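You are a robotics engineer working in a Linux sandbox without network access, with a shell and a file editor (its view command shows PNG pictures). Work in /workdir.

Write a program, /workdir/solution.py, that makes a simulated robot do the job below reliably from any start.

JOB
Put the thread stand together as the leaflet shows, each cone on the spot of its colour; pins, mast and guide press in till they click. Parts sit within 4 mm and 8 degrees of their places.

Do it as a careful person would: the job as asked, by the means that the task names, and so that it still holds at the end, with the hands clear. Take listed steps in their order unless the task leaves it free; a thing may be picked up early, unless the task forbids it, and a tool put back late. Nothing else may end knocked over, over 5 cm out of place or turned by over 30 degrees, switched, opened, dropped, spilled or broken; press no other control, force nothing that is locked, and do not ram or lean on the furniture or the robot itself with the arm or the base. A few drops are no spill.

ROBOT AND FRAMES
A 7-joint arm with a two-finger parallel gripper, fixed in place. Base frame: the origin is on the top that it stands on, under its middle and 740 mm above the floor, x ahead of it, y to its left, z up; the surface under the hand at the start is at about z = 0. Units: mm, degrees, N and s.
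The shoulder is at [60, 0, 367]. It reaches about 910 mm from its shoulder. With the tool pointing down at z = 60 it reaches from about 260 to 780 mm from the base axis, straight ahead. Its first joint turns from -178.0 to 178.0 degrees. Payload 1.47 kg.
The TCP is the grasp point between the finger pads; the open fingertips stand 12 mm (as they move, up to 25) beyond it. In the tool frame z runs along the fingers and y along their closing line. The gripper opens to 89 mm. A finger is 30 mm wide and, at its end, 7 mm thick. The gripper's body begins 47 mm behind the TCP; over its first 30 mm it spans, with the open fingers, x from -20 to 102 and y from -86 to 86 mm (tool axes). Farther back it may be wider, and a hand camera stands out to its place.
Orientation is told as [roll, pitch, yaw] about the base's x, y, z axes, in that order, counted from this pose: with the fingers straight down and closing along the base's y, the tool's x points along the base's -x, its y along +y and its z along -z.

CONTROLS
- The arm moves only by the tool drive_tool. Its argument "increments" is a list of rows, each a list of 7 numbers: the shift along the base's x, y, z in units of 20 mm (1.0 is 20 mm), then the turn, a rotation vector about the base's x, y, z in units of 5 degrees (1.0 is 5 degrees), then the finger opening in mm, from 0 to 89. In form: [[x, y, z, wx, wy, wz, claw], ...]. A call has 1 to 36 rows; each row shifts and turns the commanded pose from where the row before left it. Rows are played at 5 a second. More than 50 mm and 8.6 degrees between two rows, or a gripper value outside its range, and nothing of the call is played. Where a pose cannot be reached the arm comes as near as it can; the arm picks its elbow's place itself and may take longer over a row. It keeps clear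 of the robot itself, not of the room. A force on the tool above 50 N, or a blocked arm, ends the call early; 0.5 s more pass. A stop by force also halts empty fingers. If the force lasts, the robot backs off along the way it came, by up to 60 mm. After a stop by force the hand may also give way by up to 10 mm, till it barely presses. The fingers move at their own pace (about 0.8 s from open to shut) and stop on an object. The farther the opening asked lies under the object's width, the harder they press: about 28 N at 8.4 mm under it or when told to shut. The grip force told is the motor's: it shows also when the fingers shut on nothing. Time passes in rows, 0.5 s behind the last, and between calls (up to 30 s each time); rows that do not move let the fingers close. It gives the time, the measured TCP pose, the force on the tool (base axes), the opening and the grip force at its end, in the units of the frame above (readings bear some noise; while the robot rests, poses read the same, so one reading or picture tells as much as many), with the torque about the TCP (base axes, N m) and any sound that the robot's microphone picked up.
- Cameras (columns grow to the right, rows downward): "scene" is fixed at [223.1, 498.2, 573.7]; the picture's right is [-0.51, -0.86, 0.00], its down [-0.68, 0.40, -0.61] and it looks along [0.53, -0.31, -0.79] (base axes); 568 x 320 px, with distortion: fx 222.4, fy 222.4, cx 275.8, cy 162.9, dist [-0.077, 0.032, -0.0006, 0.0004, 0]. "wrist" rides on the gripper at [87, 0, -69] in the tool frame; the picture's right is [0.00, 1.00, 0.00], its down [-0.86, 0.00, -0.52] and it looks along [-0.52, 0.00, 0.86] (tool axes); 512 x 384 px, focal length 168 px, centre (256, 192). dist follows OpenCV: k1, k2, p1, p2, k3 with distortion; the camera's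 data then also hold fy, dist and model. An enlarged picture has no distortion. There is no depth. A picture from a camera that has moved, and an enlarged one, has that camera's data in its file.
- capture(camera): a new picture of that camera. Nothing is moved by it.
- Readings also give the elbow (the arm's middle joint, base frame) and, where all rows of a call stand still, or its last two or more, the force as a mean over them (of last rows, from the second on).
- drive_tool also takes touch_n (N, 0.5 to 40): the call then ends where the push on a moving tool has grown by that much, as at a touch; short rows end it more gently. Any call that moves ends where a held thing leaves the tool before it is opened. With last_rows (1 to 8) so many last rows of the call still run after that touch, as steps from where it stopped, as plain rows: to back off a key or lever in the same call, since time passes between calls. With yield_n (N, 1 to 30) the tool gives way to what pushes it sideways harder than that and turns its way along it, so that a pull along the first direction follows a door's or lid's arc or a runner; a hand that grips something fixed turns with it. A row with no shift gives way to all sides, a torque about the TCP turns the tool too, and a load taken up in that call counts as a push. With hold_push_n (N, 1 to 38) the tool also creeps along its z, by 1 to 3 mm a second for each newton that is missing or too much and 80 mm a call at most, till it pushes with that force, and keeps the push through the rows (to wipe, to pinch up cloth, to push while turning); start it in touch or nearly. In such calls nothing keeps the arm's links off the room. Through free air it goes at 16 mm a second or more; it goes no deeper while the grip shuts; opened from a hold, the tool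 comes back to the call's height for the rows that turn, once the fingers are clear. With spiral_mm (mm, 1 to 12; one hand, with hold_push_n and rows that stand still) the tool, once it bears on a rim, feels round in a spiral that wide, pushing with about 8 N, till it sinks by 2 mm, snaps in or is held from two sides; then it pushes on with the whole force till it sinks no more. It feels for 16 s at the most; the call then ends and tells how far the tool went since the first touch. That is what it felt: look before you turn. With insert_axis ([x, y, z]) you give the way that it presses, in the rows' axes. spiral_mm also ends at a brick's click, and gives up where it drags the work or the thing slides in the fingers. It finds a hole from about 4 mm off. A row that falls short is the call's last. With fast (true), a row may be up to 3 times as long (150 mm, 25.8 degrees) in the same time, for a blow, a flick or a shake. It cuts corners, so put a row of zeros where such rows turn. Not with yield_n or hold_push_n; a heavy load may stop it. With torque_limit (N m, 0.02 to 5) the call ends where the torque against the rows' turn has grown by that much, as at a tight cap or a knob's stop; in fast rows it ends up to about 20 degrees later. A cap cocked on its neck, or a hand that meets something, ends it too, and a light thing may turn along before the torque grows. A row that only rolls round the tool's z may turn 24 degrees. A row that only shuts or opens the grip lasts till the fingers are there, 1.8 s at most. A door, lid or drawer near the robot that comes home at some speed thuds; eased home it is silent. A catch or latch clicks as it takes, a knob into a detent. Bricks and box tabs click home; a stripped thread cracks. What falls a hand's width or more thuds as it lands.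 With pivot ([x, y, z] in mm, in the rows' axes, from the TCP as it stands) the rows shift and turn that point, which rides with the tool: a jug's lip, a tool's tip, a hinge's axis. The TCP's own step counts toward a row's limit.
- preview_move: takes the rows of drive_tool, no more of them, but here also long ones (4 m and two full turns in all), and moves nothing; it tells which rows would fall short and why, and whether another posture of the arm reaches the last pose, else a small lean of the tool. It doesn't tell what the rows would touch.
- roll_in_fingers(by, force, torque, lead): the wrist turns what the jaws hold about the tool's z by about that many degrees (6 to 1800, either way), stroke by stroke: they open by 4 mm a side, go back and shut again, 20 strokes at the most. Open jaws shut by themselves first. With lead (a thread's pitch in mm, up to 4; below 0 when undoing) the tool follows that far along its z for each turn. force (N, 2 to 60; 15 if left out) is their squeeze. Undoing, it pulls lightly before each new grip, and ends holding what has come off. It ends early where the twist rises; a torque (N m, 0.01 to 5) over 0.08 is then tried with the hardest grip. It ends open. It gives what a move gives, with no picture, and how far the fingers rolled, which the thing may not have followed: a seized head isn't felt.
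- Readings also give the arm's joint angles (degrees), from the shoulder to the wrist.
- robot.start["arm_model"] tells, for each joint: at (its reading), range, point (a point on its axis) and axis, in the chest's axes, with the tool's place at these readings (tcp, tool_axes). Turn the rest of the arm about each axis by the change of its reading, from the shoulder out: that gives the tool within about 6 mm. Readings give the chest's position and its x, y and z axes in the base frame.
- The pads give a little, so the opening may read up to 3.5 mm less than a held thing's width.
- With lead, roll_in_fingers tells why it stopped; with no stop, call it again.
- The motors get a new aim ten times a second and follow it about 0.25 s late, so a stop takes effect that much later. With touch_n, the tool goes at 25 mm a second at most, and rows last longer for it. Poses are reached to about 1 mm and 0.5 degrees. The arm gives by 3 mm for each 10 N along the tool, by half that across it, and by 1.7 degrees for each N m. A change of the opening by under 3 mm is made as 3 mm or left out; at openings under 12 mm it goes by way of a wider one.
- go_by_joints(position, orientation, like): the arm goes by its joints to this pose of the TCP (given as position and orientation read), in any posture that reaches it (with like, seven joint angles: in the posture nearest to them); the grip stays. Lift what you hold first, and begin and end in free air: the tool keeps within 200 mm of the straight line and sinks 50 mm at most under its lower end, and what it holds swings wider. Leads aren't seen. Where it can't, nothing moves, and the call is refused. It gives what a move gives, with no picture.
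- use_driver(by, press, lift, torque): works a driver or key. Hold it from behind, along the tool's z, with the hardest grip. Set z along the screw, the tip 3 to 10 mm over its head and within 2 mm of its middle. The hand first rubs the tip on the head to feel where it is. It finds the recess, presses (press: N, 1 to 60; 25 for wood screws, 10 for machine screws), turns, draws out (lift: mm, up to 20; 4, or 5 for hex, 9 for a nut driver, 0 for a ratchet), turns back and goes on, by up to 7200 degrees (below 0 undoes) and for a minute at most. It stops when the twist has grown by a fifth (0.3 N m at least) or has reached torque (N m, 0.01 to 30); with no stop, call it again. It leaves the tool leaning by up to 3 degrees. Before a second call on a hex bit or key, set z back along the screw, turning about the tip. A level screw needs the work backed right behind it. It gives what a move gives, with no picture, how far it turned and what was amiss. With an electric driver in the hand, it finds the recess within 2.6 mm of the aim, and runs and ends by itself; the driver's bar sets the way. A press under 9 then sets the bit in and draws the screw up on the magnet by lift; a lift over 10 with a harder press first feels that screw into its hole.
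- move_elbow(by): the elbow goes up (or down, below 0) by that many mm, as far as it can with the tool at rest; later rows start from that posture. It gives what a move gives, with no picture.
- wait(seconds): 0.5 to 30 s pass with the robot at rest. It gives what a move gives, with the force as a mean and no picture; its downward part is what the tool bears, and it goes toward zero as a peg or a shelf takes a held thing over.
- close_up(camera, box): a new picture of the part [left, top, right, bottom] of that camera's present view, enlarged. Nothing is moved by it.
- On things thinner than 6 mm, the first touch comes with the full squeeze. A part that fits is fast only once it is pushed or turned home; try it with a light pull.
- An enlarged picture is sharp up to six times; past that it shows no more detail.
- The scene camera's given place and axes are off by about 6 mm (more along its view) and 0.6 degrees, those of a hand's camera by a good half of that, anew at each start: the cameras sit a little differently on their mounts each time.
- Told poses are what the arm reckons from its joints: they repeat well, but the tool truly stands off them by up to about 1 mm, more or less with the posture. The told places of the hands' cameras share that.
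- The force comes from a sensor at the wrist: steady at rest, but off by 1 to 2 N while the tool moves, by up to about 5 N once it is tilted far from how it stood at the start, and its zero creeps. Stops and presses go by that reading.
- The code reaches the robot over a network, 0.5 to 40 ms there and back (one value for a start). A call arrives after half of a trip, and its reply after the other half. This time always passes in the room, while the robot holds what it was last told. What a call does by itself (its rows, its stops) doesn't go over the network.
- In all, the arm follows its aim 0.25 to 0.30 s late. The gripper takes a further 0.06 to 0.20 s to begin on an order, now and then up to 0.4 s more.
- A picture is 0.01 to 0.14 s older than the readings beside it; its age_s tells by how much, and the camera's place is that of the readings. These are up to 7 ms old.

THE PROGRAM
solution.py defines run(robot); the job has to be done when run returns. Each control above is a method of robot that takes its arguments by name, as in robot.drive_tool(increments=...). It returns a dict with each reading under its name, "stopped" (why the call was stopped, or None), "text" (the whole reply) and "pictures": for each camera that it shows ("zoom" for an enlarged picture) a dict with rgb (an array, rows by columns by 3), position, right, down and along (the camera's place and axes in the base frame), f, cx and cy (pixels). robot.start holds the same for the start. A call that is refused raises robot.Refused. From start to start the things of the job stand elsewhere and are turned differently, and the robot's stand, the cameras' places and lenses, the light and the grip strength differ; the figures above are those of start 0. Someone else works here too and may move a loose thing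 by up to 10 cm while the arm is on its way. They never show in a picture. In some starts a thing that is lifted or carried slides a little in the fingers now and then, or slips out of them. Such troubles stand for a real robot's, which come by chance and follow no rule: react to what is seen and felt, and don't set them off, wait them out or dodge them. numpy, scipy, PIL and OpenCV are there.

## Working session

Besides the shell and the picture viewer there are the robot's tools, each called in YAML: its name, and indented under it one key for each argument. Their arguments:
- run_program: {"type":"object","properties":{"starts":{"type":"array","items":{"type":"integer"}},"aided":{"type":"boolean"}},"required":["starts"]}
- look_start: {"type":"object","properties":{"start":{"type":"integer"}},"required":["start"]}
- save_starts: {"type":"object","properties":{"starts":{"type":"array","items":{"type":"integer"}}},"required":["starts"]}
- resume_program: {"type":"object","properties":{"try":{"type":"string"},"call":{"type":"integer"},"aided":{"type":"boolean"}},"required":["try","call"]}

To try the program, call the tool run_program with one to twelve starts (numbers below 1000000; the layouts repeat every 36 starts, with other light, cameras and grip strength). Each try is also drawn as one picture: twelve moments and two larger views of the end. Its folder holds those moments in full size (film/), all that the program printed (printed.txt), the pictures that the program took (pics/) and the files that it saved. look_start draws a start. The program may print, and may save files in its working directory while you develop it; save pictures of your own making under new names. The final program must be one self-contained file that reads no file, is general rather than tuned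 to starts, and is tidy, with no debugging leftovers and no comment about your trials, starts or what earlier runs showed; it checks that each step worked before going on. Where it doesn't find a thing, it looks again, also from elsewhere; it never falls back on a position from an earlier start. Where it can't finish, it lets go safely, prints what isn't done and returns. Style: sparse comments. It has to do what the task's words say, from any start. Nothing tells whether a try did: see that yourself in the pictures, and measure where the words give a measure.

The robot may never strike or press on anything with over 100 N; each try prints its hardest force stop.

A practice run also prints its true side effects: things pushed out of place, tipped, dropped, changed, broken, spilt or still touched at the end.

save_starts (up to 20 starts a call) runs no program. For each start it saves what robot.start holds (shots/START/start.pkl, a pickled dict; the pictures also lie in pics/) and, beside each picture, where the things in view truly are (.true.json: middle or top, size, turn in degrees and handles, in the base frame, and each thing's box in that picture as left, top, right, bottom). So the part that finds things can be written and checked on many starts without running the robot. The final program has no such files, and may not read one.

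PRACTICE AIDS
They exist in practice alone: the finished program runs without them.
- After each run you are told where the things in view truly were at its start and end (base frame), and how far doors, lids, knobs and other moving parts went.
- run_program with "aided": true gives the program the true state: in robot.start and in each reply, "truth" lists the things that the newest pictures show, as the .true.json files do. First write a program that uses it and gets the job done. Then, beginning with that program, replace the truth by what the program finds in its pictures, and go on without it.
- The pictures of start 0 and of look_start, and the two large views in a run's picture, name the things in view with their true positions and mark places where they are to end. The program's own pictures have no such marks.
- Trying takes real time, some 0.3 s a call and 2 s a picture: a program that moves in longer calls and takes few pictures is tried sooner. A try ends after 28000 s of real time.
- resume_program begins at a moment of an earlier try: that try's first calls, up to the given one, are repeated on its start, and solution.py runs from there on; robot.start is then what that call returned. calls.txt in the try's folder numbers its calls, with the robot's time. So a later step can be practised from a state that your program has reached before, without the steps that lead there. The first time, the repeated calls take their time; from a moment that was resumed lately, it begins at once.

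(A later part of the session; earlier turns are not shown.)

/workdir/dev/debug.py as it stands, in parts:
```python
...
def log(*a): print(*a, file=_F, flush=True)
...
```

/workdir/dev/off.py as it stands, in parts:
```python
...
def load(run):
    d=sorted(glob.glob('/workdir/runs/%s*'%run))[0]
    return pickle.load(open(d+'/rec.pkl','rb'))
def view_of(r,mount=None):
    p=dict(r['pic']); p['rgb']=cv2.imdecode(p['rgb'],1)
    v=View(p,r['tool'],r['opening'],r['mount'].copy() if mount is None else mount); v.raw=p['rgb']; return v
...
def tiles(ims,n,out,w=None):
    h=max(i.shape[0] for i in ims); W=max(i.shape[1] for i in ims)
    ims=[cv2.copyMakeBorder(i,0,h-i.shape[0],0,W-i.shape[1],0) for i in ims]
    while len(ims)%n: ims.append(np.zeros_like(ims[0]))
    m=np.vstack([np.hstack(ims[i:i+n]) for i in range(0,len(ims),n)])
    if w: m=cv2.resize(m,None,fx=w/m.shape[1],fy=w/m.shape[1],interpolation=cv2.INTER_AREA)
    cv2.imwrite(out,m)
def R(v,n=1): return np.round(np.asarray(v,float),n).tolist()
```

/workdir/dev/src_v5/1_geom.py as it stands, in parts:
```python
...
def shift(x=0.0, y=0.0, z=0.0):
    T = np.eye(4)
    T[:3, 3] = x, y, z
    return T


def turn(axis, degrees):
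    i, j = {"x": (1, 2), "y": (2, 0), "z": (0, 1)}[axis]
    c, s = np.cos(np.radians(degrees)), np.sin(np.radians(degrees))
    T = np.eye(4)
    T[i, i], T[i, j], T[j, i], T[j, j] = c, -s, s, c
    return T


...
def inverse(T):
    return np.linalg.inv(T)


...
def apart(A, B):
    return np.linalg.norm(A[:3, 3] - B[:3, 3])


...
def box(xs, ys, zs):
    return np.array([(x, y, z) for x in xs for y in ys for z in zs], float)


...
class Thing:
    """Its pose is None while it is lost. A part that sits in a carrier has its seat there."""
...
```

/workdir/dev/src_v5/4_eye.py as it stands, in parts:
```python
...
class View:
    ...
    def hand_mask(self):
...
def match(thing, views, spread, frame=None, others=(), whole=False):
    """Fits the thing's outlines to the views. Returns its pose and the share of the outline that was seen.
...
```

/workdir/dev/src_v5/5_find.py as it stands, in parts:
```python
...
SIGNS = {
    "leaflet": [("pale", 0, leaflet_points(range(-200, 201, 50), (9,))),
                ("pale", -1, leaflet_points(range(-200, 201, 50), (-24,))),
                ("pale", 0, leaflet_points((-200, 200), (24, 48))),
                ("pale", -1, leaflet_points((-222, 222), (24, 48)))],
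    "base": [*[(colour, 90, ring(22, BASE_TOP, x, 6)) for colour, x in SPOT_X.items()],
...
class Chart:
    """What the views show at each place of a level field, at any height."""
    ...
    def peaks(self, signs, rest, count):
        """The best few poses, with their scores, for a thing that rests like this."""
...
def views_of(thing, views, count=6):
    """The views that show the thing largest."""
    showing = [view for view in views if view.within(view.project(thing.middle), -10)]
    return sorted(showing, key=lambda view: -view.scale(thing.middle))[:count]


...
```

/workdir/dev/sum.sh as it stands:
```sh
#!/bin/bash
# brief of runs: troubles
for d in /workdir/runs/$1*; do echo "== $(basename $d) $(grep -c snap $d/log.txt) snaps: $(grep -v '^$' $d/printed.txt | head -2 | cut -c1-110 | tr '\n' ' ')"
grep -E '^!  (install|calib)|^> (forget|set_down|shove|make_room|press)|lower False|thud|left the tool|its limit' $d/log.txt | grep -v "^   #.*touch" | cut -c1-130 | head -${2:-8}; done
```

```bash
cd /workdir; dev/sum.sh 027 12; grep -v '^   #' runs/027_start125/log.txt | cut -c1-150 | head -90
```

```text
== 027_start124 4 snaps: The thread stand is together. 
!  install Lost holder
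> forget holder call 308
> press guide call 641
== 027_start125 0 snaps: Stopped: the spool pin cannot be found. Not put on: spool pin, spool pin, mast, cone holder, cone holder, red  
!  install Lost pin
> forget pin call 105
> forget board call 105
== 027_start126 3 snaps: Stopped: the cone holder cannot be found. Not put on: cone holder, cone holder, red cone, blue cone, thread gu 
   #317 drive 6 [348.4, 7.4, 307.8] F [0.3, 0.1, -0.9] w 0.0 22.3 heard: thud stopped in row 5: the held thing left the tool; the 
!  install Lost holder
> forget holder call 317
== 027_start127 4 snaps: The thread stand is together. 
   #496 drive 7 [494.1, 140.3, 345.0] F [0.8, 0.3, 0.2] w 30.4 1.5 heard: thud stopped in row 7: the held thing left the tool; the
!  install Lost blue
> forget blue call 496
== 027_start128 4 snaps: The thread stand is together. 
   #332 drive 13 [340.5, 55.5, 307.8] F [0.9, -0.1, 0.4] w 0.0 22.7 heard: thud stopped in row 4: the held thing left the tool; th
!  install Lost holder
> forget holder call 332
   #439 drive 8 [385.9, -65.9, 187.5] F [0.8, -0.1, 0.4] w 0.0 18.7 heard: thud stopped in row 4: the held thing left the tool; th
!  install Lost holder
> forget holder call 439
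!  install Lost red
> forget red call 546
== 027_start129 4 snaps: The thread stand is together. 
> forget red call 94
!  install Setback something has been moved
< lower False
> press pin call 298
> survey 340 380 90 call 3
> calibrate_roughly call 72
< calibrate_roughly True
 aud v17 n5 base seen 0.99 at [391.9, -108.4, 21.2] tilt 0 moved [-0.0, 0.0, -0.0] [0.0, 0.0, 0.0]
> identify leaflet call 72
 fit v15 n3 leaflet seen 0.96 at [638.6, 102.2, 21.2] tilt 0 moved [-1.2, -1.7, 0.0] [0.0, 0.0, 0.9]
 fit v15 n3 leaflet seen 0.64 at [663.0, 359.1, 21.2] tilt 0 moved [-1.4, 1.5, 0.0] [0.0, 0.0, 0.6]
 fit v15 n2 leaflet seen 0.00 at [817.6, 243.5, 21.2] tilt 0 moved [0.0, 0.0, 0.0] [0.0, 0.0, 0.0]
 fit v9 n5 leaflet seen 0.27 at [503.9, 240.6, 21.2] tilt 0 moved [2.0, -4.2, 0.0] [0.0, 0.0, -1.9]
> identify red call 72
 fit v23 n3 red seen 0.96 at [539.8, -263.5, 50.0] tilt 0 moved [8.8, -6.5, 0.0] [0.0, 0.0, 0.0]
 fit v23 n2 red seen 0.98 at [539.8, -263.5, 50.0] tilt 0 moved [-30.2, 8.5, 0.0] [0.0, 0.0, 0.0]
> identify blue call 72
 fit v19 n2 blue seen 0.94 at [709.5, -106.8, 50.0] tilt 0 moved [7.5, 6.2, 0.0] [0.0, 0.0, 0.0]
 fit v19 n2 blue seen 0.95 at [709.5, -106.8, 50.0] tilt 0 moved [-31.5, 9.2, 0.0] [0.0, 0.0, 0.0]
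> identify board call 72
 fit v29 n2 board seen 0.11 at [-154.8, -191.2, 21.2] tilt 0 moved [-7.4, 6.4, 0.0] [0.0, 0.0, 0.2]
 fit v21 n3 board seen 0.39 at [-192.6, -151.9, 21.2] tilt 0 moved [-12.2, 15.7, 0.0] [0.0, 0.0, 0.5]
 fit v21 n4 board seen 0.06 at [-75.3, -150.6, 21.2] tilt 0 moved [-5.9, 23.6, 0.0] [0.0, 0.0, 0.5]
 fit v21 n4 board seen 0.09 at [-107.1, -187.4, 21.2] tilt 0 moved [-2.8, 16.5, 0.0] [0.0, 0.0, 1.3]
> identify holder call 72
 fit v13 n6 holder seen 0.99 at [294.5, 64.4, 22.5] tilt 0 moved [-2.5, -2.6, 0.0] [0.0, 0.0, 0.0]
 fit v19 n2 holder seen 0.99 at [616.9, -6.0, 22.5] tilt 0 moved [-1.1, -4.0, 0.0] [0.0, 0.0, 0.0]
 fit v19 n3 holder seen 0.16 at [721.3, -225.9, 22.5] tilt 0 moved [-13.7, 10.1, 0.0] [0.0, 0.0, 0.0]
 fit v17 n6 holder seen 0.06 at [118.2, 87.2, 22.5] tilt 0 moved [-7.8, -0.8, 0.0] [0.0, 0.0, 0.0]
> identify holder call 72
 fit v19 n2 holder seen 0.99 at [616.9, -6.0, 22.5] tilt 0 moved [-1.1, -4.0, 0.0] [0.0, 0.0, 0.0]
 fit v19 n3 holder seen 0.16 at [721.3, -225.9, 22.5] tilt 0 moved [-13.7, 10.1, 0.0] [0.0, 0.0, 0.0]
 fit v17 n6 holder seen 0.06 at [118.2, 87.2, 22.5] tilt 0 moved [-7.8, -0.8, 0.0] [0.0, 0.0, 0.0]
 fit v9 n5 holder seen 0.12 at [409.2, 196.7, 22.5] tilt 0 moved [-4.8, -8.3, 0.0] [0.0, 0.0, 0.0]
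> identify guide call 72
 fit v19 n3 guide seen 0.69 at [738.8, -235.8, 11.0] tilt 0 moved [0.8, 0.2, 0.0] [0.0, 0.0, 0.6]
> calibrate_closely call 72
 fit v38 n3 base seen 0.98 at [392.4, -108.0, 21.2] tilt 0 moved [0.1, -0.0, -0.0] [0.0, 0.0, -0.0]
> install pin call 86
> take pin call 86
> plan pin call 87
< plan 57 240 -10 6.0 True
 fit v40 n1 pin seen 0.24 at [-224.6, -116.6, 56.5] tilt 0 moved [9.1, -8.4, 0.0] [0.0, 0.0, 0.0]
 fit v41 n1 pin seen 0.17 at [-232.6, -112.8, 56.5] tilt 0 moved [1.1, -4.6, 0.0] [0.0, 0.0, 0.0]
!  take Lost pin
!  install Lost pin
> forget pin call 105
> forget board call 105
> survey 340 380 90 call 105
 aud v50 n2 base seen 0.98 at [392.1, -107.9, 21.2] tilt 0 moved [-0.2, 0.0, -0.0] [0.0, 0.0, 0.0]
 aud v52 n1 red seen 0.99 at [540.1, -262.6, 50.0] tilt 0 moved [0.3, 0.9, 0.0] [0.0, 0.0, -0.1]
 aud v50 n1 holder seen 0.99 at [294.7, 64.6, 22.5] tilt 0 moved [0.1, 0.2, 0.0] [0.0, 0.0, 0.0]
> identify board call 129
 fit v51 n3 board seen 0.10 at [-63.1, -181.9, 21.2] tilt 0 moved [-6.1, 5.6, 0.0] [0.0, 0.0, -1.0]
 fit v51 n3 board seen 0.07 at [-25.4, -204.6, 21.2] tilt 0 moved [-3.4, 2.3, 0.0] [0.0, 0.0, -0.8]
 fit v51 n3 board seen 0.12 at [-98.1, -160.4, 21.2] tilt 0 moved [-4.7, 7.2, 0.0] [0.0, 0.0, -0.1]
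 fit v51 n3 board seen 0.10 at [-96.2, -239.6, 21.2] tilt 0 moved [-1.2, -3.5, 0.0] [0.0, 0.0, 0.9]
> identify pin call 129
 fit v43 n1 pin seen 0.00 at [-233.7, -108.2, 56.5] tilt 0 moved [0.0, 0.0, 0.0] [0.0, 0.0, 0.0]
> survey 340 380 90 call 129
 aud v59 n5 base seen 0.99 at [392.1, -107.9, 21.2] tilt 0 moved [-0.2, 0.1, -0.0] [0.0, 0.0, 0.0]
 aud v57 n2 red seen 0.98 at [540.0, -262.5, 50.0] tilt 0 moved [0.2, 0.9, 0.0] [0.0, 0.0, -0.1]
 aud v61 n2 blue seen 0.93 at [709.1, -105.8, 50.0] tilt 0 moved [-0.4, 0.9, 0.0] [0.0, 0.0, 0.1]
 aud v63 n6 holder seen 0.99 at [294.6, 64.7, 22.5] tilt 0 moved [0.1, 0.3, 0.0] [0.0, 0.0, 0.1]
 aud v61 n2 holder seen 0.99 at [616.7, -5.3, 22.5] tilt 0 moved [-0.2, 0.7, 0.0] [0.0, 0.0, 0.0]
 aud v61 n3 guide seen 0.67 at [738.6, -234.5, 11.0] tilt 0 moved [-0.2, 1.3, 0.0] [0.0, 0.0, 0.1]
> identify pin call 175
 fit v43 n1 pin seen 0.00 at [-233.7, -108.2, 56.5] tilt 0 moved [0.0, 0.0, 0.0] [0.0, 0.0, 0.0]
> survey 470 340 90 call 175
 aud v95 n6 base seen 0.98 at [392.2, -107.8, 21.2] tilt 0 moved [-0.1, 0.1, -0.0] [0.0, 0.0, 0.0]
 aud v57 n4 red seen 0.98 at [539.9, -262.5, 50.0] tilt 0 moved [0.1, 0.9, 0.0] [0.0, 0.0, -0.1]
 aud v61 n4 blue seen 0.95 at [709.1, -105.8, 50.0] tilt 0 moved [-0.3, 1.0, 0.0] [0.0, 0.0, -0.1]
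 aud v91 n6 holder seen 1.00 at [294.7, 64.7, 22.5] tilt 0 moved [0.1, 0.4, 0.0] [0.0, 0.0, -0.0]
 aud v61 n4 holder seen 0.99 at [616.8, -5.2, 22.5] tilt 0 moved [-0.1, 0.8, 0.0] [0.0, 0.0, 0.0]
 aud v61 n5 guide seen 0.71 at [738.8, -234.5, 11.0] tilt 0 moved [-0.0, 1.2, 0.0] [0.0, 0.0, 0.0]
> identify pin call 235
 fit v43 n1 pin seen 0.00 at [-233.7, -108.2, 56.5] tilt 0 moved [0.0, 0.0, 0.0] [0.0, 0.0, 0.0]
 fit v47 n3 pin seen 0.14 at [-141.8, -242.8, 67.0] tilt 21 moved [-4.1, -3.8, 0.3] [-3.2, 4.0, 1.9]
 fit v47 n3 pin seen 0.22 at [-138.8, -240.2, 67.5] tilt 161 moved [0.6, 1.2, 0.8] [0.4, -2.0, -0.6]
 fit v47 n3 pin seen 0.14 at [-153.6, -230.2, 57.4] tilt 46 moved [-3.3, -3.0, 0.8] [-1.8, 2.9, 3.3]
 fit v47 n3 pin seen 0.07 at [-152.4, -229.6, 57.2] tilt 134 moved [1.6, 0.5, -0.4] [-0.1, 0.8, 0.7]
 fit v47 n3 pin seen 0.14 at [-147.9, -235.7, 27.0] tilt 91 moved [8.3, -8.0, -1.8] [1.1, 0.7, 0.7]
 fit v47 n3 pin seen 0.14 at [-148.6, -236.0, 27.5] tilt 90 moved [6.7, -8.9, 1.2] [1.5, 1.0, 0.7]
 fit v47 n3 pin seen 0.15 at [-165.5, -214.9, 38.6] tilt 40 moved [-0.0, 0.1, -0.1] [0.1, -0.2, -0.2]
 fit v47 n3 pin seen 0.09 at [-163.7, -213.4, 39.9] tilt 140 moved [2.7, 3.5, 1.5] [-2.1, 0.9, 1.9]
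 fit v47 n3 pin seen 0.17 at [-125.8, -255.8, 59.9] tilt 44 moved [2.0, 6.5, 2.2] [2.0, -1.6, 2.4]
 fit v47 n3 pin seen 0.25 at [-118.6, -264.2, 50.8] tilt 134 moved [4.1, -5.5, -7.0] [1.0, -2.9, 2.9]
 fit v47 n3 pin seen 0.10 at [-113.4, -274.4, 63.7] tilt 20 moved [0.3, -2.0, -3.4] [0.2, 0.2, -0.0]
 fit v47 n3 pin seen 0.19 at [-117.2, -277.1, 64.7] tilt 160 moved [-7.7, -8.2, -2.2] [3.7, -5.1, 2.2]
 fit v53 n3 pin seen 0.19 at [476.2, -735.9, 56.5] tilt 45 moved [1.9, 1.4, -0.9] [0.1, 0.1, -0.0]
 fit v53 n3 pin seen 0.22 at [476.1, -736.5, 55.5] tilt 136 moved [3.0, 1.0, -1.3] [0.2, 1.1, -0.8]
 fit v47 n3 pin seen 0.15 at [-112.9, -278.3, 45.1] tilt 20 moved [1.6, 0.2, -0.7] [0.8, -0.4, -0.3]
 fit v47 n3 pin seen 0.22 at [-114.0, -279.3, 45.9] tilt 159 moved [1.3, -1.5, -0.2] [0.1, 1.3, 0.3]
 fit v47 n3 pin seen 0.16 at [-88.3, -306.1, 68.5] tilt 21 moved [0.5, 1.7, 1.9] [3.4, -1.8, -1.3]
```

View /workdir/runs/027_start125/film.png

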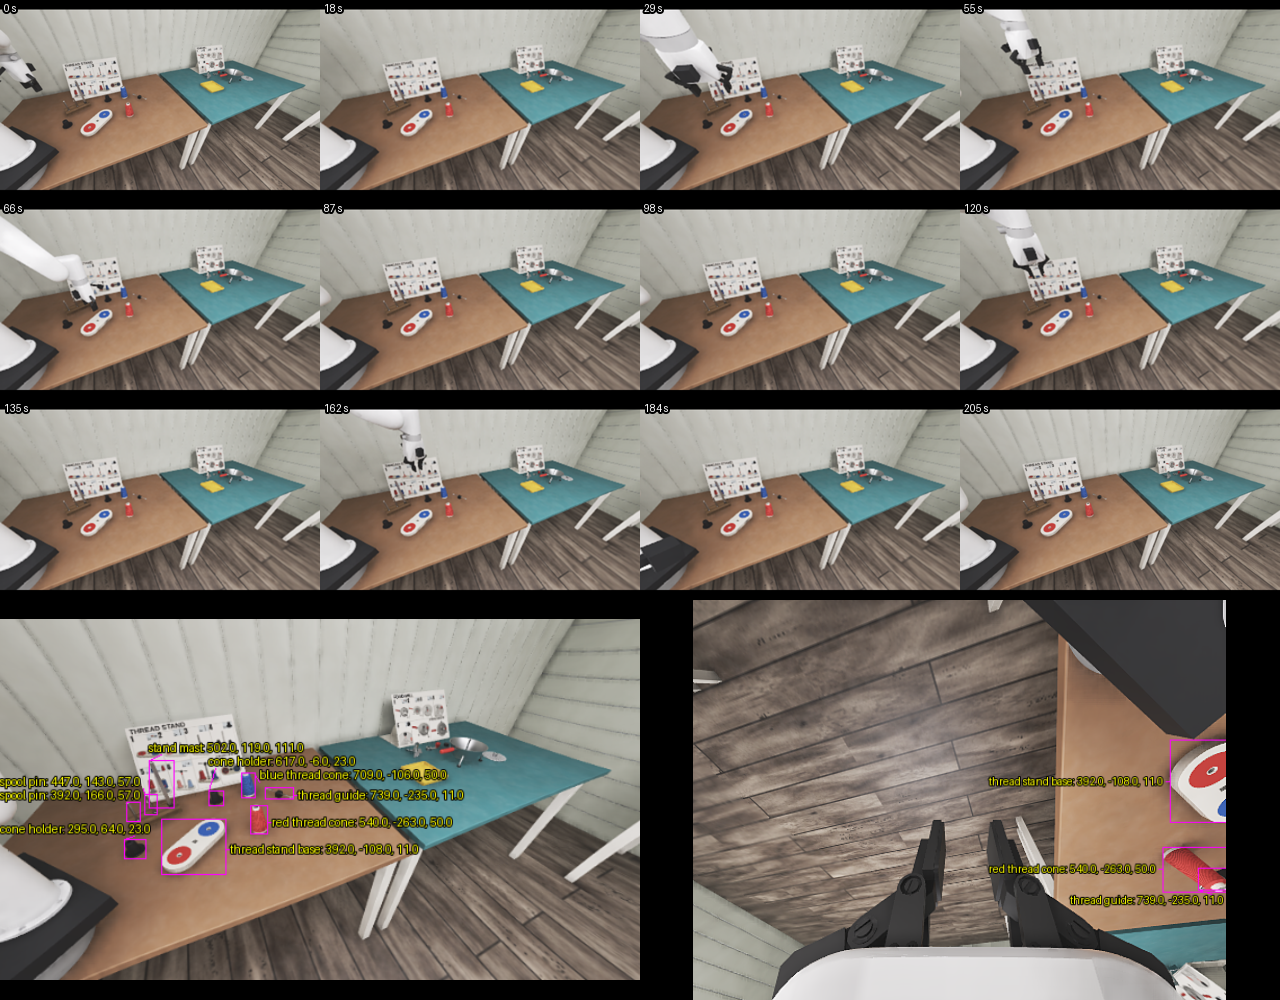

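```bash
cd /workdir; cat dev/off.py; cat dev/t22.py; cat dev/t7.py; cat dev/t11.py
```

```text
import os,sys,glob,pickle,numpy as np,cv2
for f in sorted(glob.glob('/workdir/dev/src/*.py')): exec(compile(open(f).read(),f,'exec'))
KIND = {'thread stand base': 'base', 'cone holder': 'holder', 'red thread cone': 'red', 'blue thread cone': 'blue', 'spool pin': 'pin', 'stand mast': 'mast', 'thread guide': 'guide', 'leaflet': 'leaflet', 'parts board': 'board'}
def load(run):
    d=sorted(glob.glob('/workdir/runs/%s*'%run))[0]
    return pickle.load(open(d+'/rec.pkl','rb'))
def view_of(r,mount=None):
    p=dict(r['pic']); p['rgb']=cv2.imdecode(p['rgb'],1)
    v=View(p,r['tool'],r['opening'],r['mount'].copy() if mount is None else mount); v.raw=p['rgb']; return v
def draw(v,things,others=(),s=2):
    im=cv2.resize(v.raw[...,::-1].copy(),None,fx=s,fy=s,interpolation=cv2.INTER_CUBIC)
    for t in things:
        for tone,p,n,h in v.outline(t,t.pose,[o for o in others if o is not t]):
            for a in v.project(apply(t.pose,p))*s: cv2.circle(im,(int((a[0]-.5)*16),int((a[1]-.5)*16)),20,(0,255,0),-1,cv2.LINE_AA,4)
    return im
def tiles(ims,n,out,w=None):
    h=max(i.shape[0] for i in ims); W=max(i.shape[1] for i in ims)
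    ims=[cv2.copyMakeBorder(i,0,h-i.shape[0],0,W-i.shape[1],0) for i in ims]
    while len(ims)%n: ims.append(np.zeros_like(ims[0]))
    m=np.vstack([np.hstack(ims[i:i+n]) for i in range(0,len(ims),n)])
    if w: m=cv2.resize(m,None,fx=w/m.shape[1],fy=w/m.shape[1],interpolation=cv2.INTER_AREA)
    cv2.imwrite(out,m)
def R(v,n=1): return np.round(np.asarray(v,float),n).tolist()
exec(open('/workdir/dev/off.py').read())
rec=load('022_start103')
for last in (121,153,189):
    ids=[i for i in range(110,last+1) if rec[i]['tool'][2,3]>330 and abs(rec[i]['pic']['f']-rec[110]['pic']['f'])<1]
    views=[view_of(rec[i]) for i in ids]; known=[Thing(k,p) for k,p in rec[112]['things'] if p is not None]
    ch=Chart(views,known); T=Thing('holder')
    print(len(views),[(R(s,2),R(Thing('holder',p).middle,0)) for s,p in ch.peaks(SIGNS['holder'],np.eye(4),3)])
    print('  ',[(R(s,2),R(Thing('holder',p).middle,0),R(p[2,2],1)) for s,p in candidates(T,ch,rests('holder',True))[:4]])
exec(open('/workdir/dev/off.py').read())
import time
for run in sys.argv[1:]:
    rec=load(run); mount=np.eye(4)
    views=[view_of(r,mount) for r in rec[:36]]
    tr={}
    for r in rec[:36]:
        for t in r['truth']: tr[(t['name'],tuple(t['centre']))]=t
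    known=[Thing('stand',np.eye(4))]
    t0=time.time(); out=[]
    for kind in ('leaflet','base','red','blue','board','holder','holder','guide'):
        riders=[]
        if kind=='board':
            for k,x in BOARD_SEATS: r=Thing(k); r.seat=shift(x,0,9); riders.append(r)
        c=candidates(kind,Chart(views,known),[np.eye(4)],riders)
        th=Thing(kind,c[0][2],riders); known.append(th)
        if kind=='leaflet': known.append(Thing('wall',th.pose))
        if kind=='base':
            calibrate(th,views_of(th,views,20),mount)
            for v in views: v.tones.pop('hand',None)
            known[1].pose=match(known[1],views_of(known[1],views,12),(4,4,0,0,0,1))[0]; known[2].pose=known[1].pose
        m=apply(th.pose,(0,96.5,0)) if kind=='leaflet' else th.middle
        T=[t for t in tr.values() if KIND.get(t['name'])==kind]
        e=min([np.linalg.norm(m[:2]-t['centre'][:2]) for t in T]+[999])
        out.append('%s %.2f/%.2f e%.0f%s'%(kind[:3],c[0][0],c[0][1],e,' (%.2f/%.2f)'%c[1][:2] if len(c)>1 else ''))
    print(run[4:],'%.0fs'%(time.time()-t0),' | '.join(out),flush=True)
exec(open('/workdir/dev/off.py').read())
# chart pictures for a lost part: run kind lo hi
run,kind,lo,hi=sys.argv[1],sys.argv[2],int(sys.argv[3]),int(sys.argv[4])
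rec=load(run); ids=list(range(lo,hi+1)); mount=rec[hi]['mount']; views=[view_of(rec[i],mount) for i in ids]
first=[view_of(r,mount) for r in rec[:36]]
for v in views:
    f=min(first,key=lambda f:np.linalg.norm(f.told-v.told)+np.linalg.norm((f.told-v.told)[:3,:3])*300+np.linalg.norm(f.centre-v.centre))
    if apart(f.told,v.told)<5: v.before=f
known=[Thing(a,b) for a,b in rec[lo]['things'] if b is not None]
chart=Chart(views,known)
peaks=sorted((p for way in rests(kind,True) for p in chart.peaks(SIGNS[kind],way,4)),key=lambda p:-p[0])
for s,p in peaks[:14]: print('%.2f'%s,R(Thing(kind,p).middle,0),R(p[:3,2],2))
xy=np.array([float(a) for a in sys.argv[5:8]]); th=Thing(kind,shift(*xy)@shift(z=-HEIGHT[kind]/2))
ims=[]
for v in views_of(th,views,4):
    pic=chart.picture(v,*SIGNS[kind][0][:2],True)
    ims+= [v.raw[...,::-1].copy(), np.dstack([255-pic[...,1],pic[...,0],pic[...,0]])]
tiles(ims,4,'dev/a.png',1700)
```

```bash
cd /workdir; n=$(grep -n 'forget holder' runs/027_start126/log.txt | head -1 | cut -d: -f1); tail -n +$n runs/027_start126/log.txt | grep -v '^   #' | grep -v '^ aud' | cut -c1-130 | head -70
```

```text
> forget holder call 317
> survey 340 380 90 call 317
> identify holder call 340
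 fit v73 n4 holder seen 0.16 at [333.5, -37.0, 50.5] tilt 1 moved [-3.7, 1.0, 6.8] [0.9, -0.1, -0.0]
 fit v73 n5 holder seen 0.30 at [324.9, 41.0, 43.7] tilt 0 moved [-2.1, 1.0, 0.0] [0.0, 0.0, 0.0]
 fit v73 n5 holder seen 0.17 at [322.2, 41.1, 41.6] tilt 111 moved [6.2, -3.9, 0.0] [-0.0, 0.0, 2.0]
 fit v73 n5 holder seen 0.14 at [331.5, 44.3, 41.6] tilt 111 moved [14.7, -1.6, 0.0] [-0.0, -0.0, 1.3]
 fit v73 n5 holder seen 0.39 at [328.8, 35.3, 20.5] tilt 180 moved [1.8, -4.7, 0.0] [0.0, 0.0, 0.0]
 fit v73 n4 holder seen 0.14 at [414.6, 50.8, 41.6] tilt 111 moved [-4.6, 0.3, 0.0] [-0.0, -0.0, -0.3]
 fit v73 n4 holder seen 0.16 at [428.1, 50.2, 41.6] tilt 111 moved [9.0, -0.3, 0.0] [-0.0, -0.0, -0.1]
 fit v73 n4 holder seen 0.20 at [426.6, 51.5, 43.7] tilt 0 moved [9.6, 2.5, 0.0] [0.0, 0.0, 0.0]
 fit v73 n4 holder seen 0.13 at [433.5, 67.0, 41.6] tilt 111 moved [5.9, -0.9, 0.0] [-0.0, -0.0, 0.7]
 fit v73 n4 holder seen 0.12 at [431.0, 65.4, 41.6] tilt 111 moved [3.4, -2.8, 0.0] [0.0, -0.0, -0.1]
 fit v82 n2 holder seen 0.10 at [830.1, -353.4, 26.6] tilt 26 moved [0.1, 0.3, -5.8] [-0.9, -1.3, 0.2]
 fit v82 n2 holder seen 0.07 at [857.7, -355.4, 20.4] tilt 111 moved [5.8, 0.4, 0.0] [-0.0, 0.0, 0.9]
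 fit v82 n2 holder seen 0.18 at [855.1, -359.8, 20.4] tilt 111 moved [4.2, -4.5, 0.0] [-0.0, 0.0, -4.0]
 fit v73 n6 holder seen 0.01 at [131.0, 71.9, 36.4] tilt 25 moved [-1.5, -1.5, 3.8] [-0.2, -1.0, -0.5]
> examine holder call 340
 fit v86 n3 holder seen 0.06 at [326.0, 35.5, 20.5] tilt 180 moved [-2.8, 0.3, 0.0] [0.0, 0.0, 0.0]
 fit v86 n3 holder seen 0.16 at [324.0, 36.0, 43.7] tilt 0 moved [-1.8, 0.7, 0.0] [0.0, 0.0, 0.0]
 fit v86 n3 holder seen 0.10 at [346.9, 47.6, 20.4] tilt 111 moved [9.0, -2.6, 0.0] [0.0, -0.0, -3.4]
 fit v86 n3 holder seen 0.10 at [319.9, 46.2, 20.4] tilt 111 moved [-16.6, -6.5, 0.0] [-0.0, -0.0, -4.4]
 fit v86 n3 holder seen 0.10 at [333.3, 44.1, 41.6] tilt 111 moved [-1.9, 6.6, 0.0] [-0.0, -0.0, 0.7]
 fit v86 n3 holder seen 0.12 at [319.0, 32.7, 41.6] tilt 111 moved [-17.7, -6.1, 0.0] [0.0, 0.0, -6.1]
 fit v86 n3 holder seen 0.06 at [338.8, 56.2, 20.5] tilt 180 moved [-20.0, -9.0, 0.0] [0.0, 0.0, 0.0]
 fit v86 n3 holder seen 0.09 at [317.8, 13.8, 22.5] tilt 0 moved [13.0, -0.5, 0.0] [0.0, 0.0, 0.0]
 fit v86 n3 holder seen 0.04 at [309.3, 16.5, 20.5] tilt 180 moved [4.5, 5.3, 0.0] [0.0, 0.0, 0.0]
 fit v86 n3 holder seen 0.06 at [374.7, 79.2, 41.6] tilt 111 moved [2.3, -6.3, 0.0] [0.0, 0.0, -1.1]
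 fit v86 n3 holder seen 0.04 at [379.1, 71.2, 41.6] tilt 111 moved [6.6, -14.8, 0.0] [-0.0, 0.0, 2.4]
> examine holder call 356
 fit v87 n3 holder seen 0.14 at [323.8, 35.2, 43.7] tilt 0 moved [-1.0, -5.7, 0.0] [0.0, 0.0, 0.0]
 fit v87 n3 holder seen 0.17 at [323.7, 35.2, 43.7] tilt 0 moved [-1.2, 0.2, 0.0] [0.0, 0.0, 0.0]
 fit v87 n3 holder seen 0.11 at [346.1, 61.9, 20.4] tilt 111 moved [7.6, 6.5, 0.0] [-0.0, 0.0, 4.5]
 fit v87 n3 holder seen 0.11 at [320.4, 48.1, 20.4] tilt 111 moved [-19.1, -5.8, 0.0] [-0.0, 0.0, 0.3]
 fit v87 n3 holder seen 0.10 at [329.5, 35.2, 20.5] tilt 180 moved [4.7, -5.8, 0.0] [0.0, 0.0, 0.0]
 fit v89 n3 holder seen 0.07 at [335.9, 54.3, 20.5] tilt 180 moved [-9.9, -19.7, 0.0] [0.0, 0.0, 0.0]
 fit v88 n3 holder seen 0.09 at [315.7, 20.2, 22.5] tilt 0 moved [8.9, 3.2, 0.0] [0.0, 0.0, 0.0]
 fit v89 n3 holder seen 0.07 at [349.9, 69.8, 22.5] tilt 0 moved [-7.9, -4.2, 0.0] [0.0, 0.0, 0.0]
 fit v89 n3 holder seen 0.05 at [370.0, 77.0, 41.6] tilt 111 moved [-2.0, -4.6, 0.0] [-0.0, -0.0, -2.9]
 fit v89 n3 holder seen 0.06 at [367.8, 79.8, 41.6] tilt 111 moved [-4.0, -2.1, 0.0] [-0.0, 0.0, 4.0]
> survey 340 380 90 call 371
> identify holder call 420
 fit v73 n6 holder seen 0.19 at [330.4, -36.6, 47.2] tilt 4 moved [-5.3, 0.9, 3.5] [-0.5, -4.2, -0.0]
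 fit v73 n6 holder seen 0.27 at [324.9, 40.5, 43.7] tilt 0 moved [0.9, 0.5, 0.0] [0.0, 0.0, 0.0]
 fit v73 n6 holder seen 0.14 at [332.7, 40.7, 41.6] tilt 111 moved [-2.0, -4.6, 0.0] [-0.0, 0.0, 4.3]
 fit v73 n6 holder seen 0.13 at [319.8, 42.5, 41.6] tilt 111 moved [-16.1, -0.9, 0.0] [-0.0, 0.0, 1.8]
 fit v73 n6 holder seen 0.36 at [328.8, 35.4, 20.5] tilt 180 moved [4.8, -4.6, 0.0] [0.0, 0.0, 0.0]
 fit v73 n5 holder seen 0.17 at [429.2, 42.5, 41.6] tilt 111 moved [7.0, -5.1, 0.0] [-0.0, 0.0, -0.3]
 fit v73 n5 holder seen 0.16 at [427.9, 50.6, 41.6] tilt 111 moved [6.0, 3.1, 0.0] [0.0, -0.0, -0.3]
 fit v73 n5 holder seen 0.17 at [426.7, 51.5, 43.7] tilt 0 moved [6.7, -0.5, 0.0] [0.0, 0.0, 0.0]
 fit v73 n4 holder seen 0.15 at [445.2, 57.3, 41.6] tilt 111 moved [-4.1, 2.8, 0.0] [-0.0, -0.0, -2.8]
 fit v73 n4 holder seen 0.12 at [449.4, 52.4, 41.6] tilt 111 moved [-0.6, -2.4, 0.0] [-0.0, -0.0, 0.8]
 fit v83 n3 holder seen 0.09 at [628.2, -555.5, 28.9] tilt 26 moved [0.2, 0.6, -3.6] [-0.4, -0.8, 0.1]
 fit v83 n3 holder seen 0.07 at [623.7, -587.4, 20.4] tilt 111 moved [-2.8, -7.3, 0.0] [0.0, -0.0, -0.8]
 fit v83 n3 holder seen 0.12 at [622.7, -590.5, 20.4] tilt 111 moved [-3.7, -10.4, 0.0] [-0.0, -0.0, 1.1]
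 fit v83 n3 holder seen 0.06 at [620.9, -562.6, 41.6] tilt 111 moved [3.5, -3.5, 0.0] [0.0, 0.0, -1.0]
 fit v83 n3 holder seen 0.07 at [622.2, -561.5, 41.6] tilt 111 moved [4.7, -2.3, 0.0] [0.0, -0.0, 0.6]
> examine holder call 420
 fit v115 n2 holder seen 0.11 at [320.5, 36.2, 20.5] tilt 180 moved [-8.3, 0.7, 0.0] [0.0, 0.0, 0.0]
 fit v115 n2 holder seen 0.15 at [323.8, 35.5, 43.7] tilt 0 moved [-2.0, 3.1, 0.0] [0.0, 0.0, 0.0]
 fit v115 n2 holder seen 0.11 at [344.6, 49.6, 20.4] tilt 111 moved [4.0, -1.4, 0.0] [-0.0, 0.0, -1.4]
 fit v115 n2 holder seen 0.05 at [332.2, 51.1, 20.4] tilt 111 moved [-7.8, -1.0, 0.0] [-0.0, -0.0, -2.2]
 fit v115 n2 holder seen 0.13 at [333.0, 33.7, 41.6] tilt 111 moved [-0.7, 1.9, 0.0] [0.0, 0.0, -4.0]
 fit v115 n2 holder seen 0.17 at [316.9, 35.6, 41.6] tilt 111 moved [-17.8, 3.4, 0.0] [-0.0, -0.0, 1.2]
 fit v115 n2 holder seen 0.09 at [366.7, 82.8, 41.6] tilt 111 moved [-5.9, 9.1, 0.0] [-0.0, 0.0, 4.0]
 fit v115 n2 holder seen 0.03 at [361.8, 72.5, 41.6] tilt 111 moved [-11.4, -0.2, 0.0] [-0.0, 0.0, -0.8]
 fit v115 n2 holder seen 0.03 at [354.5, 59.7, 20.5] tilt 180 moved [-10.4, -8.7, 0.0] [0.0, 0.0, 0.0]
 fit v115 n2 holder seen 0.17 at [316.5, 27.3, 20.4] tilt 111 moved [13.6, 3.3, 0.0] [0.0, 0.0, 1.1]
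 fit v115 n2 holder seen 0.14 at [321.8, 26.9, 20.4] tilt 111 moved [17.9, 2.4, 0.0] [-0.0, 0.0, 2.0]
 fit v115 n2 holder seen 0.07 at [390.0, 48.1, 43.7] tilt 0 moved [-7.8, 12.7, 0.0] [0.0, 0.0, 0.0]
```

```bash
cd /workdir; export OMP_NUM_THREADS=1 OPENBLAS_NUM_THREADS=1; cat > dev/t26.py <<'E'
exec(open('/workdir/dev/off.py').read())
rec=load('027_start126')
ims=[view_of(rec[i]).raw[...,::-1].copy() for i in (84,85,86,73)]
rec=load('027_start125'); mount=rec[38]['mount']
views=[view_of(r,mount) for r in rec[:36]]
th=Thing('board',shift(447,143,0)@turn('z',-23))
ims+=[v.raw[...,::-1].copy() for v in views_of(th,views,4)]
tiles(ims,4,'dev/a.png',1800)
E
python3 dev/t26.py
```

```text
(no output)
```

View /workdir/dev/a.png

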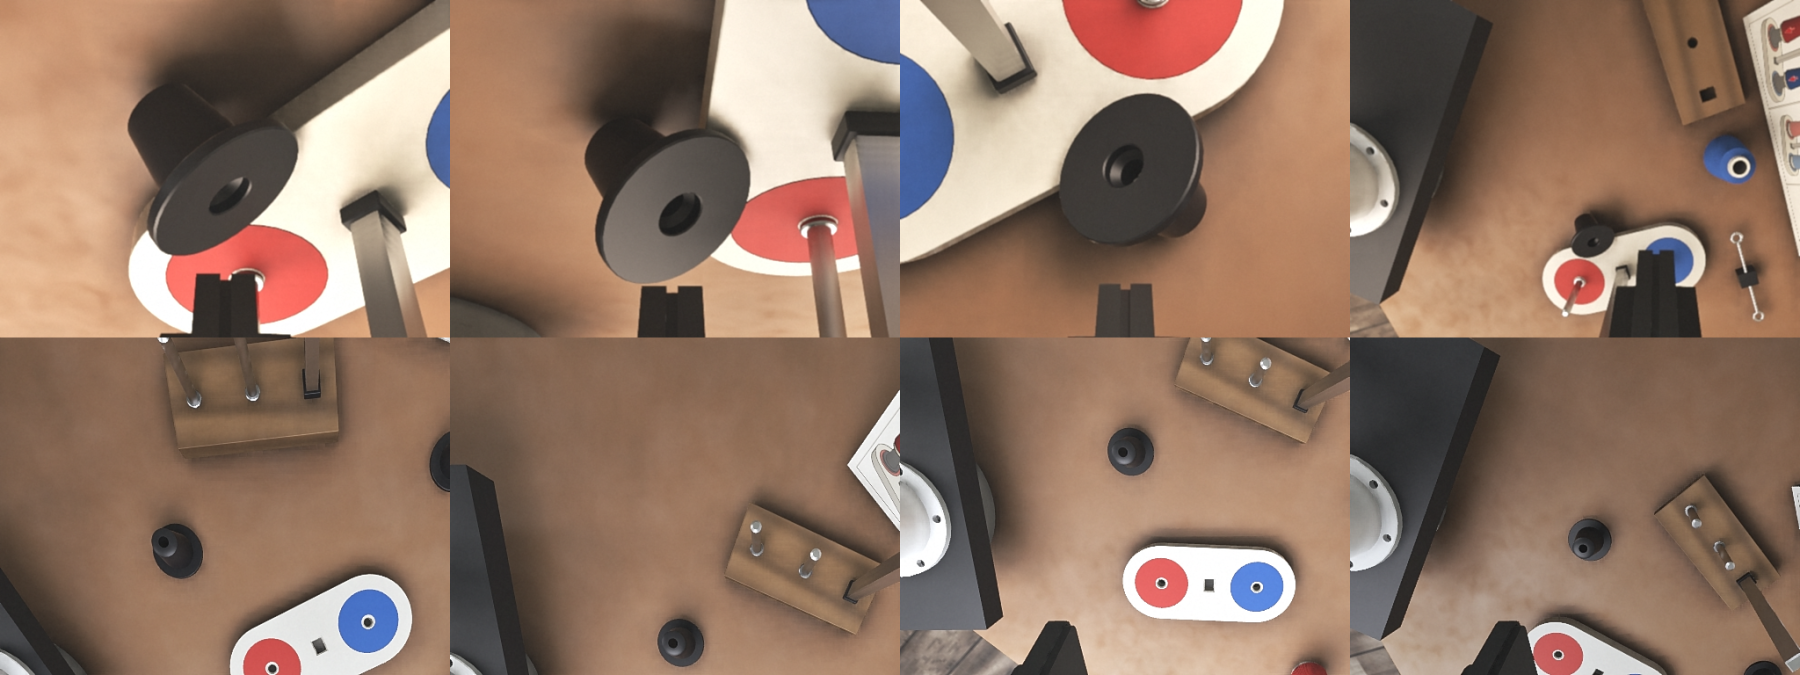

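```bash
cd /workdir; export OMP_NUM_THREADS=1 OPENBLAS_NUM_THREADS=1
cat > dev/t27.py <<'E'
exec(open('/workdir/dev/off.py').read())
# board finder on recorded first surveys
def survey_of(d):
    rec=pickle.load(open(d+'/rec.pkl','rb'))
    ids=[i for i in range(min(36,len(rec))) if rec[i]['tool'][2,3]>330]
    after=rec[len(ids)]
    return rec,ids,after
SETS={'old':SIGNS['board'],
 'collar':[("pale", 22, box((-60,), (0,), (24, 104, 104))), ("pale", 22, box((0,), (0,), (24, 104, 104))),("dark",24,box((60,),(-7,7),(26,)))],
 'both':[("pale", 22, box((-60,), (0,), (24,104))), ("pale", 22, box((0,), (0,), (24,104))),("dark",24,box((60,),(-7,7),(26,))),("pale", 45, box((60,), (0,), (212,)))],
}
if __name__=='__main__':
  for d in sorted(sum([glob.glob('/workdir/runs/%s*'%p) for p in sys.argv[1:]],[])):
    try: rec,ids,after=survey_of(d)
    except Exception: continue
    mount=after['mount']; views=[view_of(rec[i],mount) for i in ids]
    th=dict((k,p) for k,p in after['things'])
    true=th['board'] if '125' not in d else shift(447,143,0)@turn('z',-23)
    known=[Thing(k,p) for k,p in after['things'] if p is not None and k in('stand','base','leaflet','wall','red','blue')]
    ch=Chart(views,known); out=[]
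    for name,s in SETS.items():
        pk=ch.peaks(s,np.eye(4),8)
        t=[a for a,p in pk if apart(p,true)<15 and (inverse(true)@p)[0,0]>0.9]; f=[a for a,p in pk if apart(p,true)>80]
        out.append('%s %.2f/%.2f'%(name,max(t+[0]),max(f+[0])))
    riders=[]
    for k,x in (('pin',-60),('pin',0),('mast',60)): r=Thing(k); r.seat=shift(x,0,9); riders.append(r)
    g=Thing('board',true,riders)
    print(os.path.basename(d),' '.join(out),'seen %.2f'%match(g,views_of(g,views),(8,8,0,0,0,3),None,known)[1],flush=True)
E
(python3 dev/t27.py 024 025 022 > dev/o1.txt 2>&1 &) ; python3 dev/t27.py 026 027 018 > dev/o2.txt 2>&1; sleep 20; cat dev/o1.txt dev/o2.txt
```

```text
022_start100 old 0.63/0.32 collar 0.46/0.27 both 0.50/0.24 seen 0.50
022_start101 old 0.56/0.50 collar 0.43/0.33 both 0.46/0.35 seen 0.56
022_start102 old 0.54/0.50 collar 0.42/0.39 both 0.43/0.39 seen 0.58
022_start103 old 0.49/0.37 collar 0.41/0.28 both 0.39/0.31 seen 0.49
022_start104 old 0.60/0.37 collar 0.47/0.29 both 0.47/0.27 seen 0.59
022_start105 old 0.54/0.51 collar 0.47/0.36 both 0.45/0.36 seen 0.46
024_start106 old 0.52/0.54 collar 0.40/0.41 both 0.41/0.40 seen 0.58
024_start107 old 0.30/0.32 collar 0.37/0.29 both 0.26/0.25 seen 0.55
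024_start108 old 0.60/0.44 collar 0.47/0.29 both 0.48/0.34 seen 0.56
024_start109 old 0.57/0.51 collar 0.40/0.39 both 0.46/0.39 seen 0.54
024_start110 old 0.60/0.39 collar 0.49/0.28 both 0.50/0.34 seen 0.53
024_start111 old 0.60/0.50 collar 0.51/0.31 both 0.52/0.34 seen 0.55
025_start112 old 0.61/0.32 collar 0.46/0.27 both 0.50/0.25 seen 0.55
025_start113 old 0.57/0.52 collar 0.44/0.39 both 0.44/0.38 seen 0.54
025_start114 old 0.62/0.37 collar 0.45/0.30 both 0.51/0.34 seen 0.51
025_start115 old 0.55/0.44 collar 0.41/0.33 both 0.47/0.31 seen 0.52
025_start116 old 0.58/0.43 collar 0.39/0.29 both 0.44/0.33 seen 0.51
025_start117 old 0.62/0.50 collar 0.44/0.40 both 0.47/0.39 seen 0.59
018_start19 old 0.62/0.44 collar 0.43/0.31 both 0.45/0.32 seen 0.48
018_start24 old 0.57/0.35 collar 0.47/0.32 both 0.48/0.30 seen 0.61
018_start26 old 0.59/0.48 collar 0.40/0.38 both 0.47/0.37 seen 0.54
018_start27 old 0.54/0.49 collar 0.44/0.39 both 0.44/0.35 seen 0.65
018_start31 old 0.54/0.37 collar 0.44/0.29 both 0.41/0.33 seen 0.55
018_start32 old 0.42/0.37 collar 0.41/0.28 both 0.35/0.23 seen 0.48
026_start118 old 0.64/0.51 collar 0.47/0.37 both 0.51/0.37 seen 0.58
026_start119 old 0.60/0.52 collar 0.45/0.45 both 0.49/0.42 seen 0.49
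026_start120 old 0.61/0.51 collar 0.49/0.38 both 0.50/0.38 seen 0.58
026_start121 old 0.55/0.36 collar 0.41/0.26 both 0.41/0.24 seen 0.54
026_start122 old 0.62/0.50 collar 0.42/0.35 both 0.49/0.36 seen 0.52
026_start123 old 0.56/0.49 collar 0.42/0.30 both 0.40/0.34 seen 0.49
027_start124 old 0.58/0.51 collar 0.51/0.36 both 0.51/0.37 seen 0.55
027_start125 old 0.57/0.54 collar 0.46/0.43 both 0.48/0.42 seen 0.62
027_start126 old 0.59/0.50 collar 0.43/0.33 both 0.46/0.34 seen 0.48
027_start127 old 0.58/0.50 collar 0.43/0.32 both 0.46/0.35 seen 0.56
027_start128 old 0.62/0.49 collar 0.46/0.35 both 0.51/0.37 seen 0.47
027_start129 old 0.58/0.47 collar 0.47/0.35 both 0.49/0.37 seen 0.51
```

```bash
cd /workdir; export OMP_NUM_THREADS=1 OPENBLAS_NUM_THREADS=1; cat > dev/t28.py <<'E'
exec(open('/workdir/dev/off.py').read())
rec=load('027_start125')
print([ (i,round(r['tool'][2,3])) for i,r in enumerate(rec[:40]) if i%4==0])
mount=np.eye(4); views=[view_of(r,mount) for r in rec[:32]]
for v in views: v.hand_mask()
mount[:]=rec[36]['mount']; print(R(mount[:3,3]))
known=[Thing(k,p) for k,p in rec[36]['things'] if p is not None and k in('stand','base','leaflet','wall','red','blue')]
for n in (32,36):
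    vs=[view_of(r,mount) for r in rec[:n]]
    ch=Chart(vs,known)
    print(n,[(R(s,2),R(p[:2,3],0)) for s,p in ch.peaks(SIGNS['board'],np.eye(4),8)])
ch=Chart(views,known)
print('wide mask',[(R(s,2),R(p[:2,3],0)) for s,p in ch.peaks(SIGNS['board'],np.eye(4),8)])
tiles([view_of(rec[i]).raw[...,::-1].copy() for i in (21,29,33,25)],4,'dev/a.png',1600)
E
python3 dev/t28.py; grep -n '^   #' runs/027_start125/log.txt | head -24 | cut -c1-140
```

```text
[(0, 380), (4, 380), (8, 381), (12, 380), (16, 381), (20, 381), (24, 381), (28, 381), (32, 381), (36, 151)]
[-4.5, -0.0, 0.6]
32 [(0.57, [445.0, 141.0]), (0.32, [-12.0, -214.0]), (0.25, [201.0, -675.0]), (0.24, [291.0, -668.0]), (0.24, [199.0, -758.0]), (0.23, [371.0, -654.0]), (0.23, [244.0, -712.0]), (0.23, [30.0, -258.0])]
36 [(0.57, [445.0, 141.0]), (0.54, [-147.0, -198.0]), (0.43, [-180.0, -168.0]), (0.39, [-71.0, -174.0]), (0.34, [-104.0, -204.0]), (0.32, [-19.0, -210.0]), (0.25, [201.0, -675.0]), (0.24, [-150.0, -240.0])]
wide mask [(0.33, [-15.0, -211.0]), (0.33, [444.0, 140.0]), (0.25, [201.0, -675.0]), (0.24, [291.0, -668.0]), (0.24, [199.0, -758.0]), (0.23, [371.0, -654.0]), (0.23, [244.0, -712.0]), (0.23, [30.0, -258.0])]
1:   #1 drive 5 [303.8, 190.2, 400.5] F [-0.1, -0.1, 0.2] w 88.9 0.0 
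2:   #2 drive [16.3, 12.8, 0.0] [321.5, 202.8, 399.8] F [-0.3, -0.2, 0.5] w 88.9 0.0 
3:   #3 go_by 0 [328.0, 209.6, 409.1] F [-0.3, -0.3, 0.2] w 88.9 0.1 
5:   #5 drive 13 [-67.9, 314.3, 409.7] F [-0.6, 0.7, -0.2] w 88.9 0.0 
6:   #6 go_by 0 [-68.3, 314.0, 409.2] F [-0.5, 0.6, -0.6] w 88.9 0.1 
7:   #7 drive [1.0, 1.0, -29.2] [-66.8, 315.2, 380.7] F [-0.5, 0.9, -0.4] w 88.9 0.1 
8:   #14 drive 5 [95.7, 337.5, 379.8] F [-0.4, 0.6, 0.0] w 88.9 0.1 
9:   #21 drive 5 [250.9, 281.4, 380.9] F [-0.7, 0.3, 0.0] w 88.9 0.0 
10:   #22 go_by 0 [250.9, 281.3, 380.7] F [-0.4, 0.0, 0.1] w 88.9 0.1 
11:   #29 drive 5 [360.2, 159.1, 380.6] F [0.0, -0.3, 0.7] w 88.9 0.0 
12:   #36 drive 5 [400.1, -0.9, 381.1] F [0.5, -0.8, 0.8] w 88.9 0.0 
13:   #37 go_by 0 [399.8, -0.7, 381.1] F [0.1, -0.7, 1.2] w 88.9 0.1 
14:   #44 drive 5 [360.5, -160.2, 380.9] F [-0.3, -1.0, 0.7] w 88.9 0.0 
15:   #51 drive 5 [250.1, -281.4, 380.8] F [0.4, -0.8, 1.1] w 88.9 0.1 
16:   #52 go_by 0 [250.4, -281.5, 380.6] F [0.3, -0.8, 1.3] w 88.9 0.1 
17:   #59 drive 5 [94.6, -337.8, 380.9] F [0.5, -0.8, 1.0] w 88.9 0.1 
18:   #66 drive 5 [-68.2, -315.2, 380.9] F [0.3, -0.5, 1.0] w 88.9 0.0 
19:   #67 go_by 0 [-68.1, -315.1, 380.8] F [0.1, -0.5, 0.6] w 88.9 0.1 
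52:   #74 drive 24 [391.8, -108.4, 381.2] F [-0.2, 0.3, 0.8] w 88.9 0.1 
53:   #75 go_by 0 [391.9, -108.4, 380.9] F [0.1, -0.3, 0.6] w 88.9 0.1 
54:   #76 drive 7 [392.0, -108.2, 151.3] F [-0.1, -0.2, 0.6] w 88.9 0.1 
55:   #80 drive 18 [392.1, -108.4, 150.6] F [0.1, 0.0, 0.5] w 88.9 0.1 
56:   #84 drive 18 [391.7, -108.8, 150.9] F [0.0, 0.1, 0.5] w 88.9 0.1 
60:   #87 drive 2 [391.8, -108.7, 150.8] F [-0.1, 0.1, 0.4] w 29.9 0.1 
```

```bash
cd /workdir; cat > dev/t29.py <<'E'
import glob,re,collections,numpy as np
best=collections.defaultdict(list); other=collections.defaultdict(list)
for f in sorted(glob.glob('/workdir/runs/0[12]*/log.txt')):
    if f.split('/')[-2][:3]<'017': continue
    L=open(f).read().split('> calibrate_closely')[0].split('> identify ')[1:]
    for blk in L:
        kind=blk.split()[0]
        fits=[(float(m[1]),np.array(eval(m[2]))) for m in re.finditer(r'fit v\d+ n\d+ %s seen ([\d.]+) at (\[.*?\])'%kind,blk)]
        if not fits: best[kind].append((0,f.split('/')[-2])); continue
        s,p=max(fits,key=lambda a:a[0]); best[kind].append((s,f.split('/')[-2]))
        o=[a for a,q in fits if np.linalg.norm(p-q)>45 and (kind!='holder' or a<0.8)]
        other[kind].append((max(o+[0]),f.split('/')[-2]))
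for k in best: print(k,len(best[k]),'lowest',sorted(best[k])[:4],'| false',sorted(other[k])[-3:])
E
python3 dev/t29.py; grep -c '^> survey 470' runs/02[2-7]*/log.txt | grep -v ':0'
```

```text
leaflet 53 lowest [(0.81, '019_start12'), (0.81, '021_start1'), (0.81, '025_start115'), (0.82, '024_start109')] | false [(0.85, '021_start5'), (0.87, '025_start114'), (0.9, '022_start105')]
red 53 lowest [(0.77, '023_start10'), (0.79, '022_start105'), (0.81, '025_start115'), (0.81, '027_start129')] | false [(0, '027_start127'), (0.06, '027_start128'), (0.07, '027_start129')]
blue 53 lowest [(0.85, '022_start105'), (0.86, '026_start123'), (0.86, '027_start129'), (0.87, '019_start5')] | false [(0.17, '027_start129'), (0.22, '026_start123'), (0.24, '025_start115')]
board 53 lowest [(0.39, '027_start125'), (0.46, '022_start105'), (0.48, '017_start29'), (0.48, '018_start32')] | false [(0.33, '017_start25'), (0.39, '024_start106'), (0.44, '022_start103')]
holder 106 lowest [(0.91, '026_start122'), (0.92, '018_start19'), (0.92, '022_start102'), (0.92, '022_start103')] | false [(0.22, '024_start106'), (0.22, '024_start107'), (0.23, '025_start115')]
guide 53 lowest [(0.68, '019_start2'), (0.69, '027_start125'), (0.74, '021_start5'), (0.74, '025_start113')] | false [(0.24, '018_start24'), (0.31, '023_start7'), (0.43, '024_start106')]
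runs/022_start103/log.txt:1
runs/023_start3/log.txt:1
runs/027_start125/log.txt:1
runs/027_start126/log.txt:1
```

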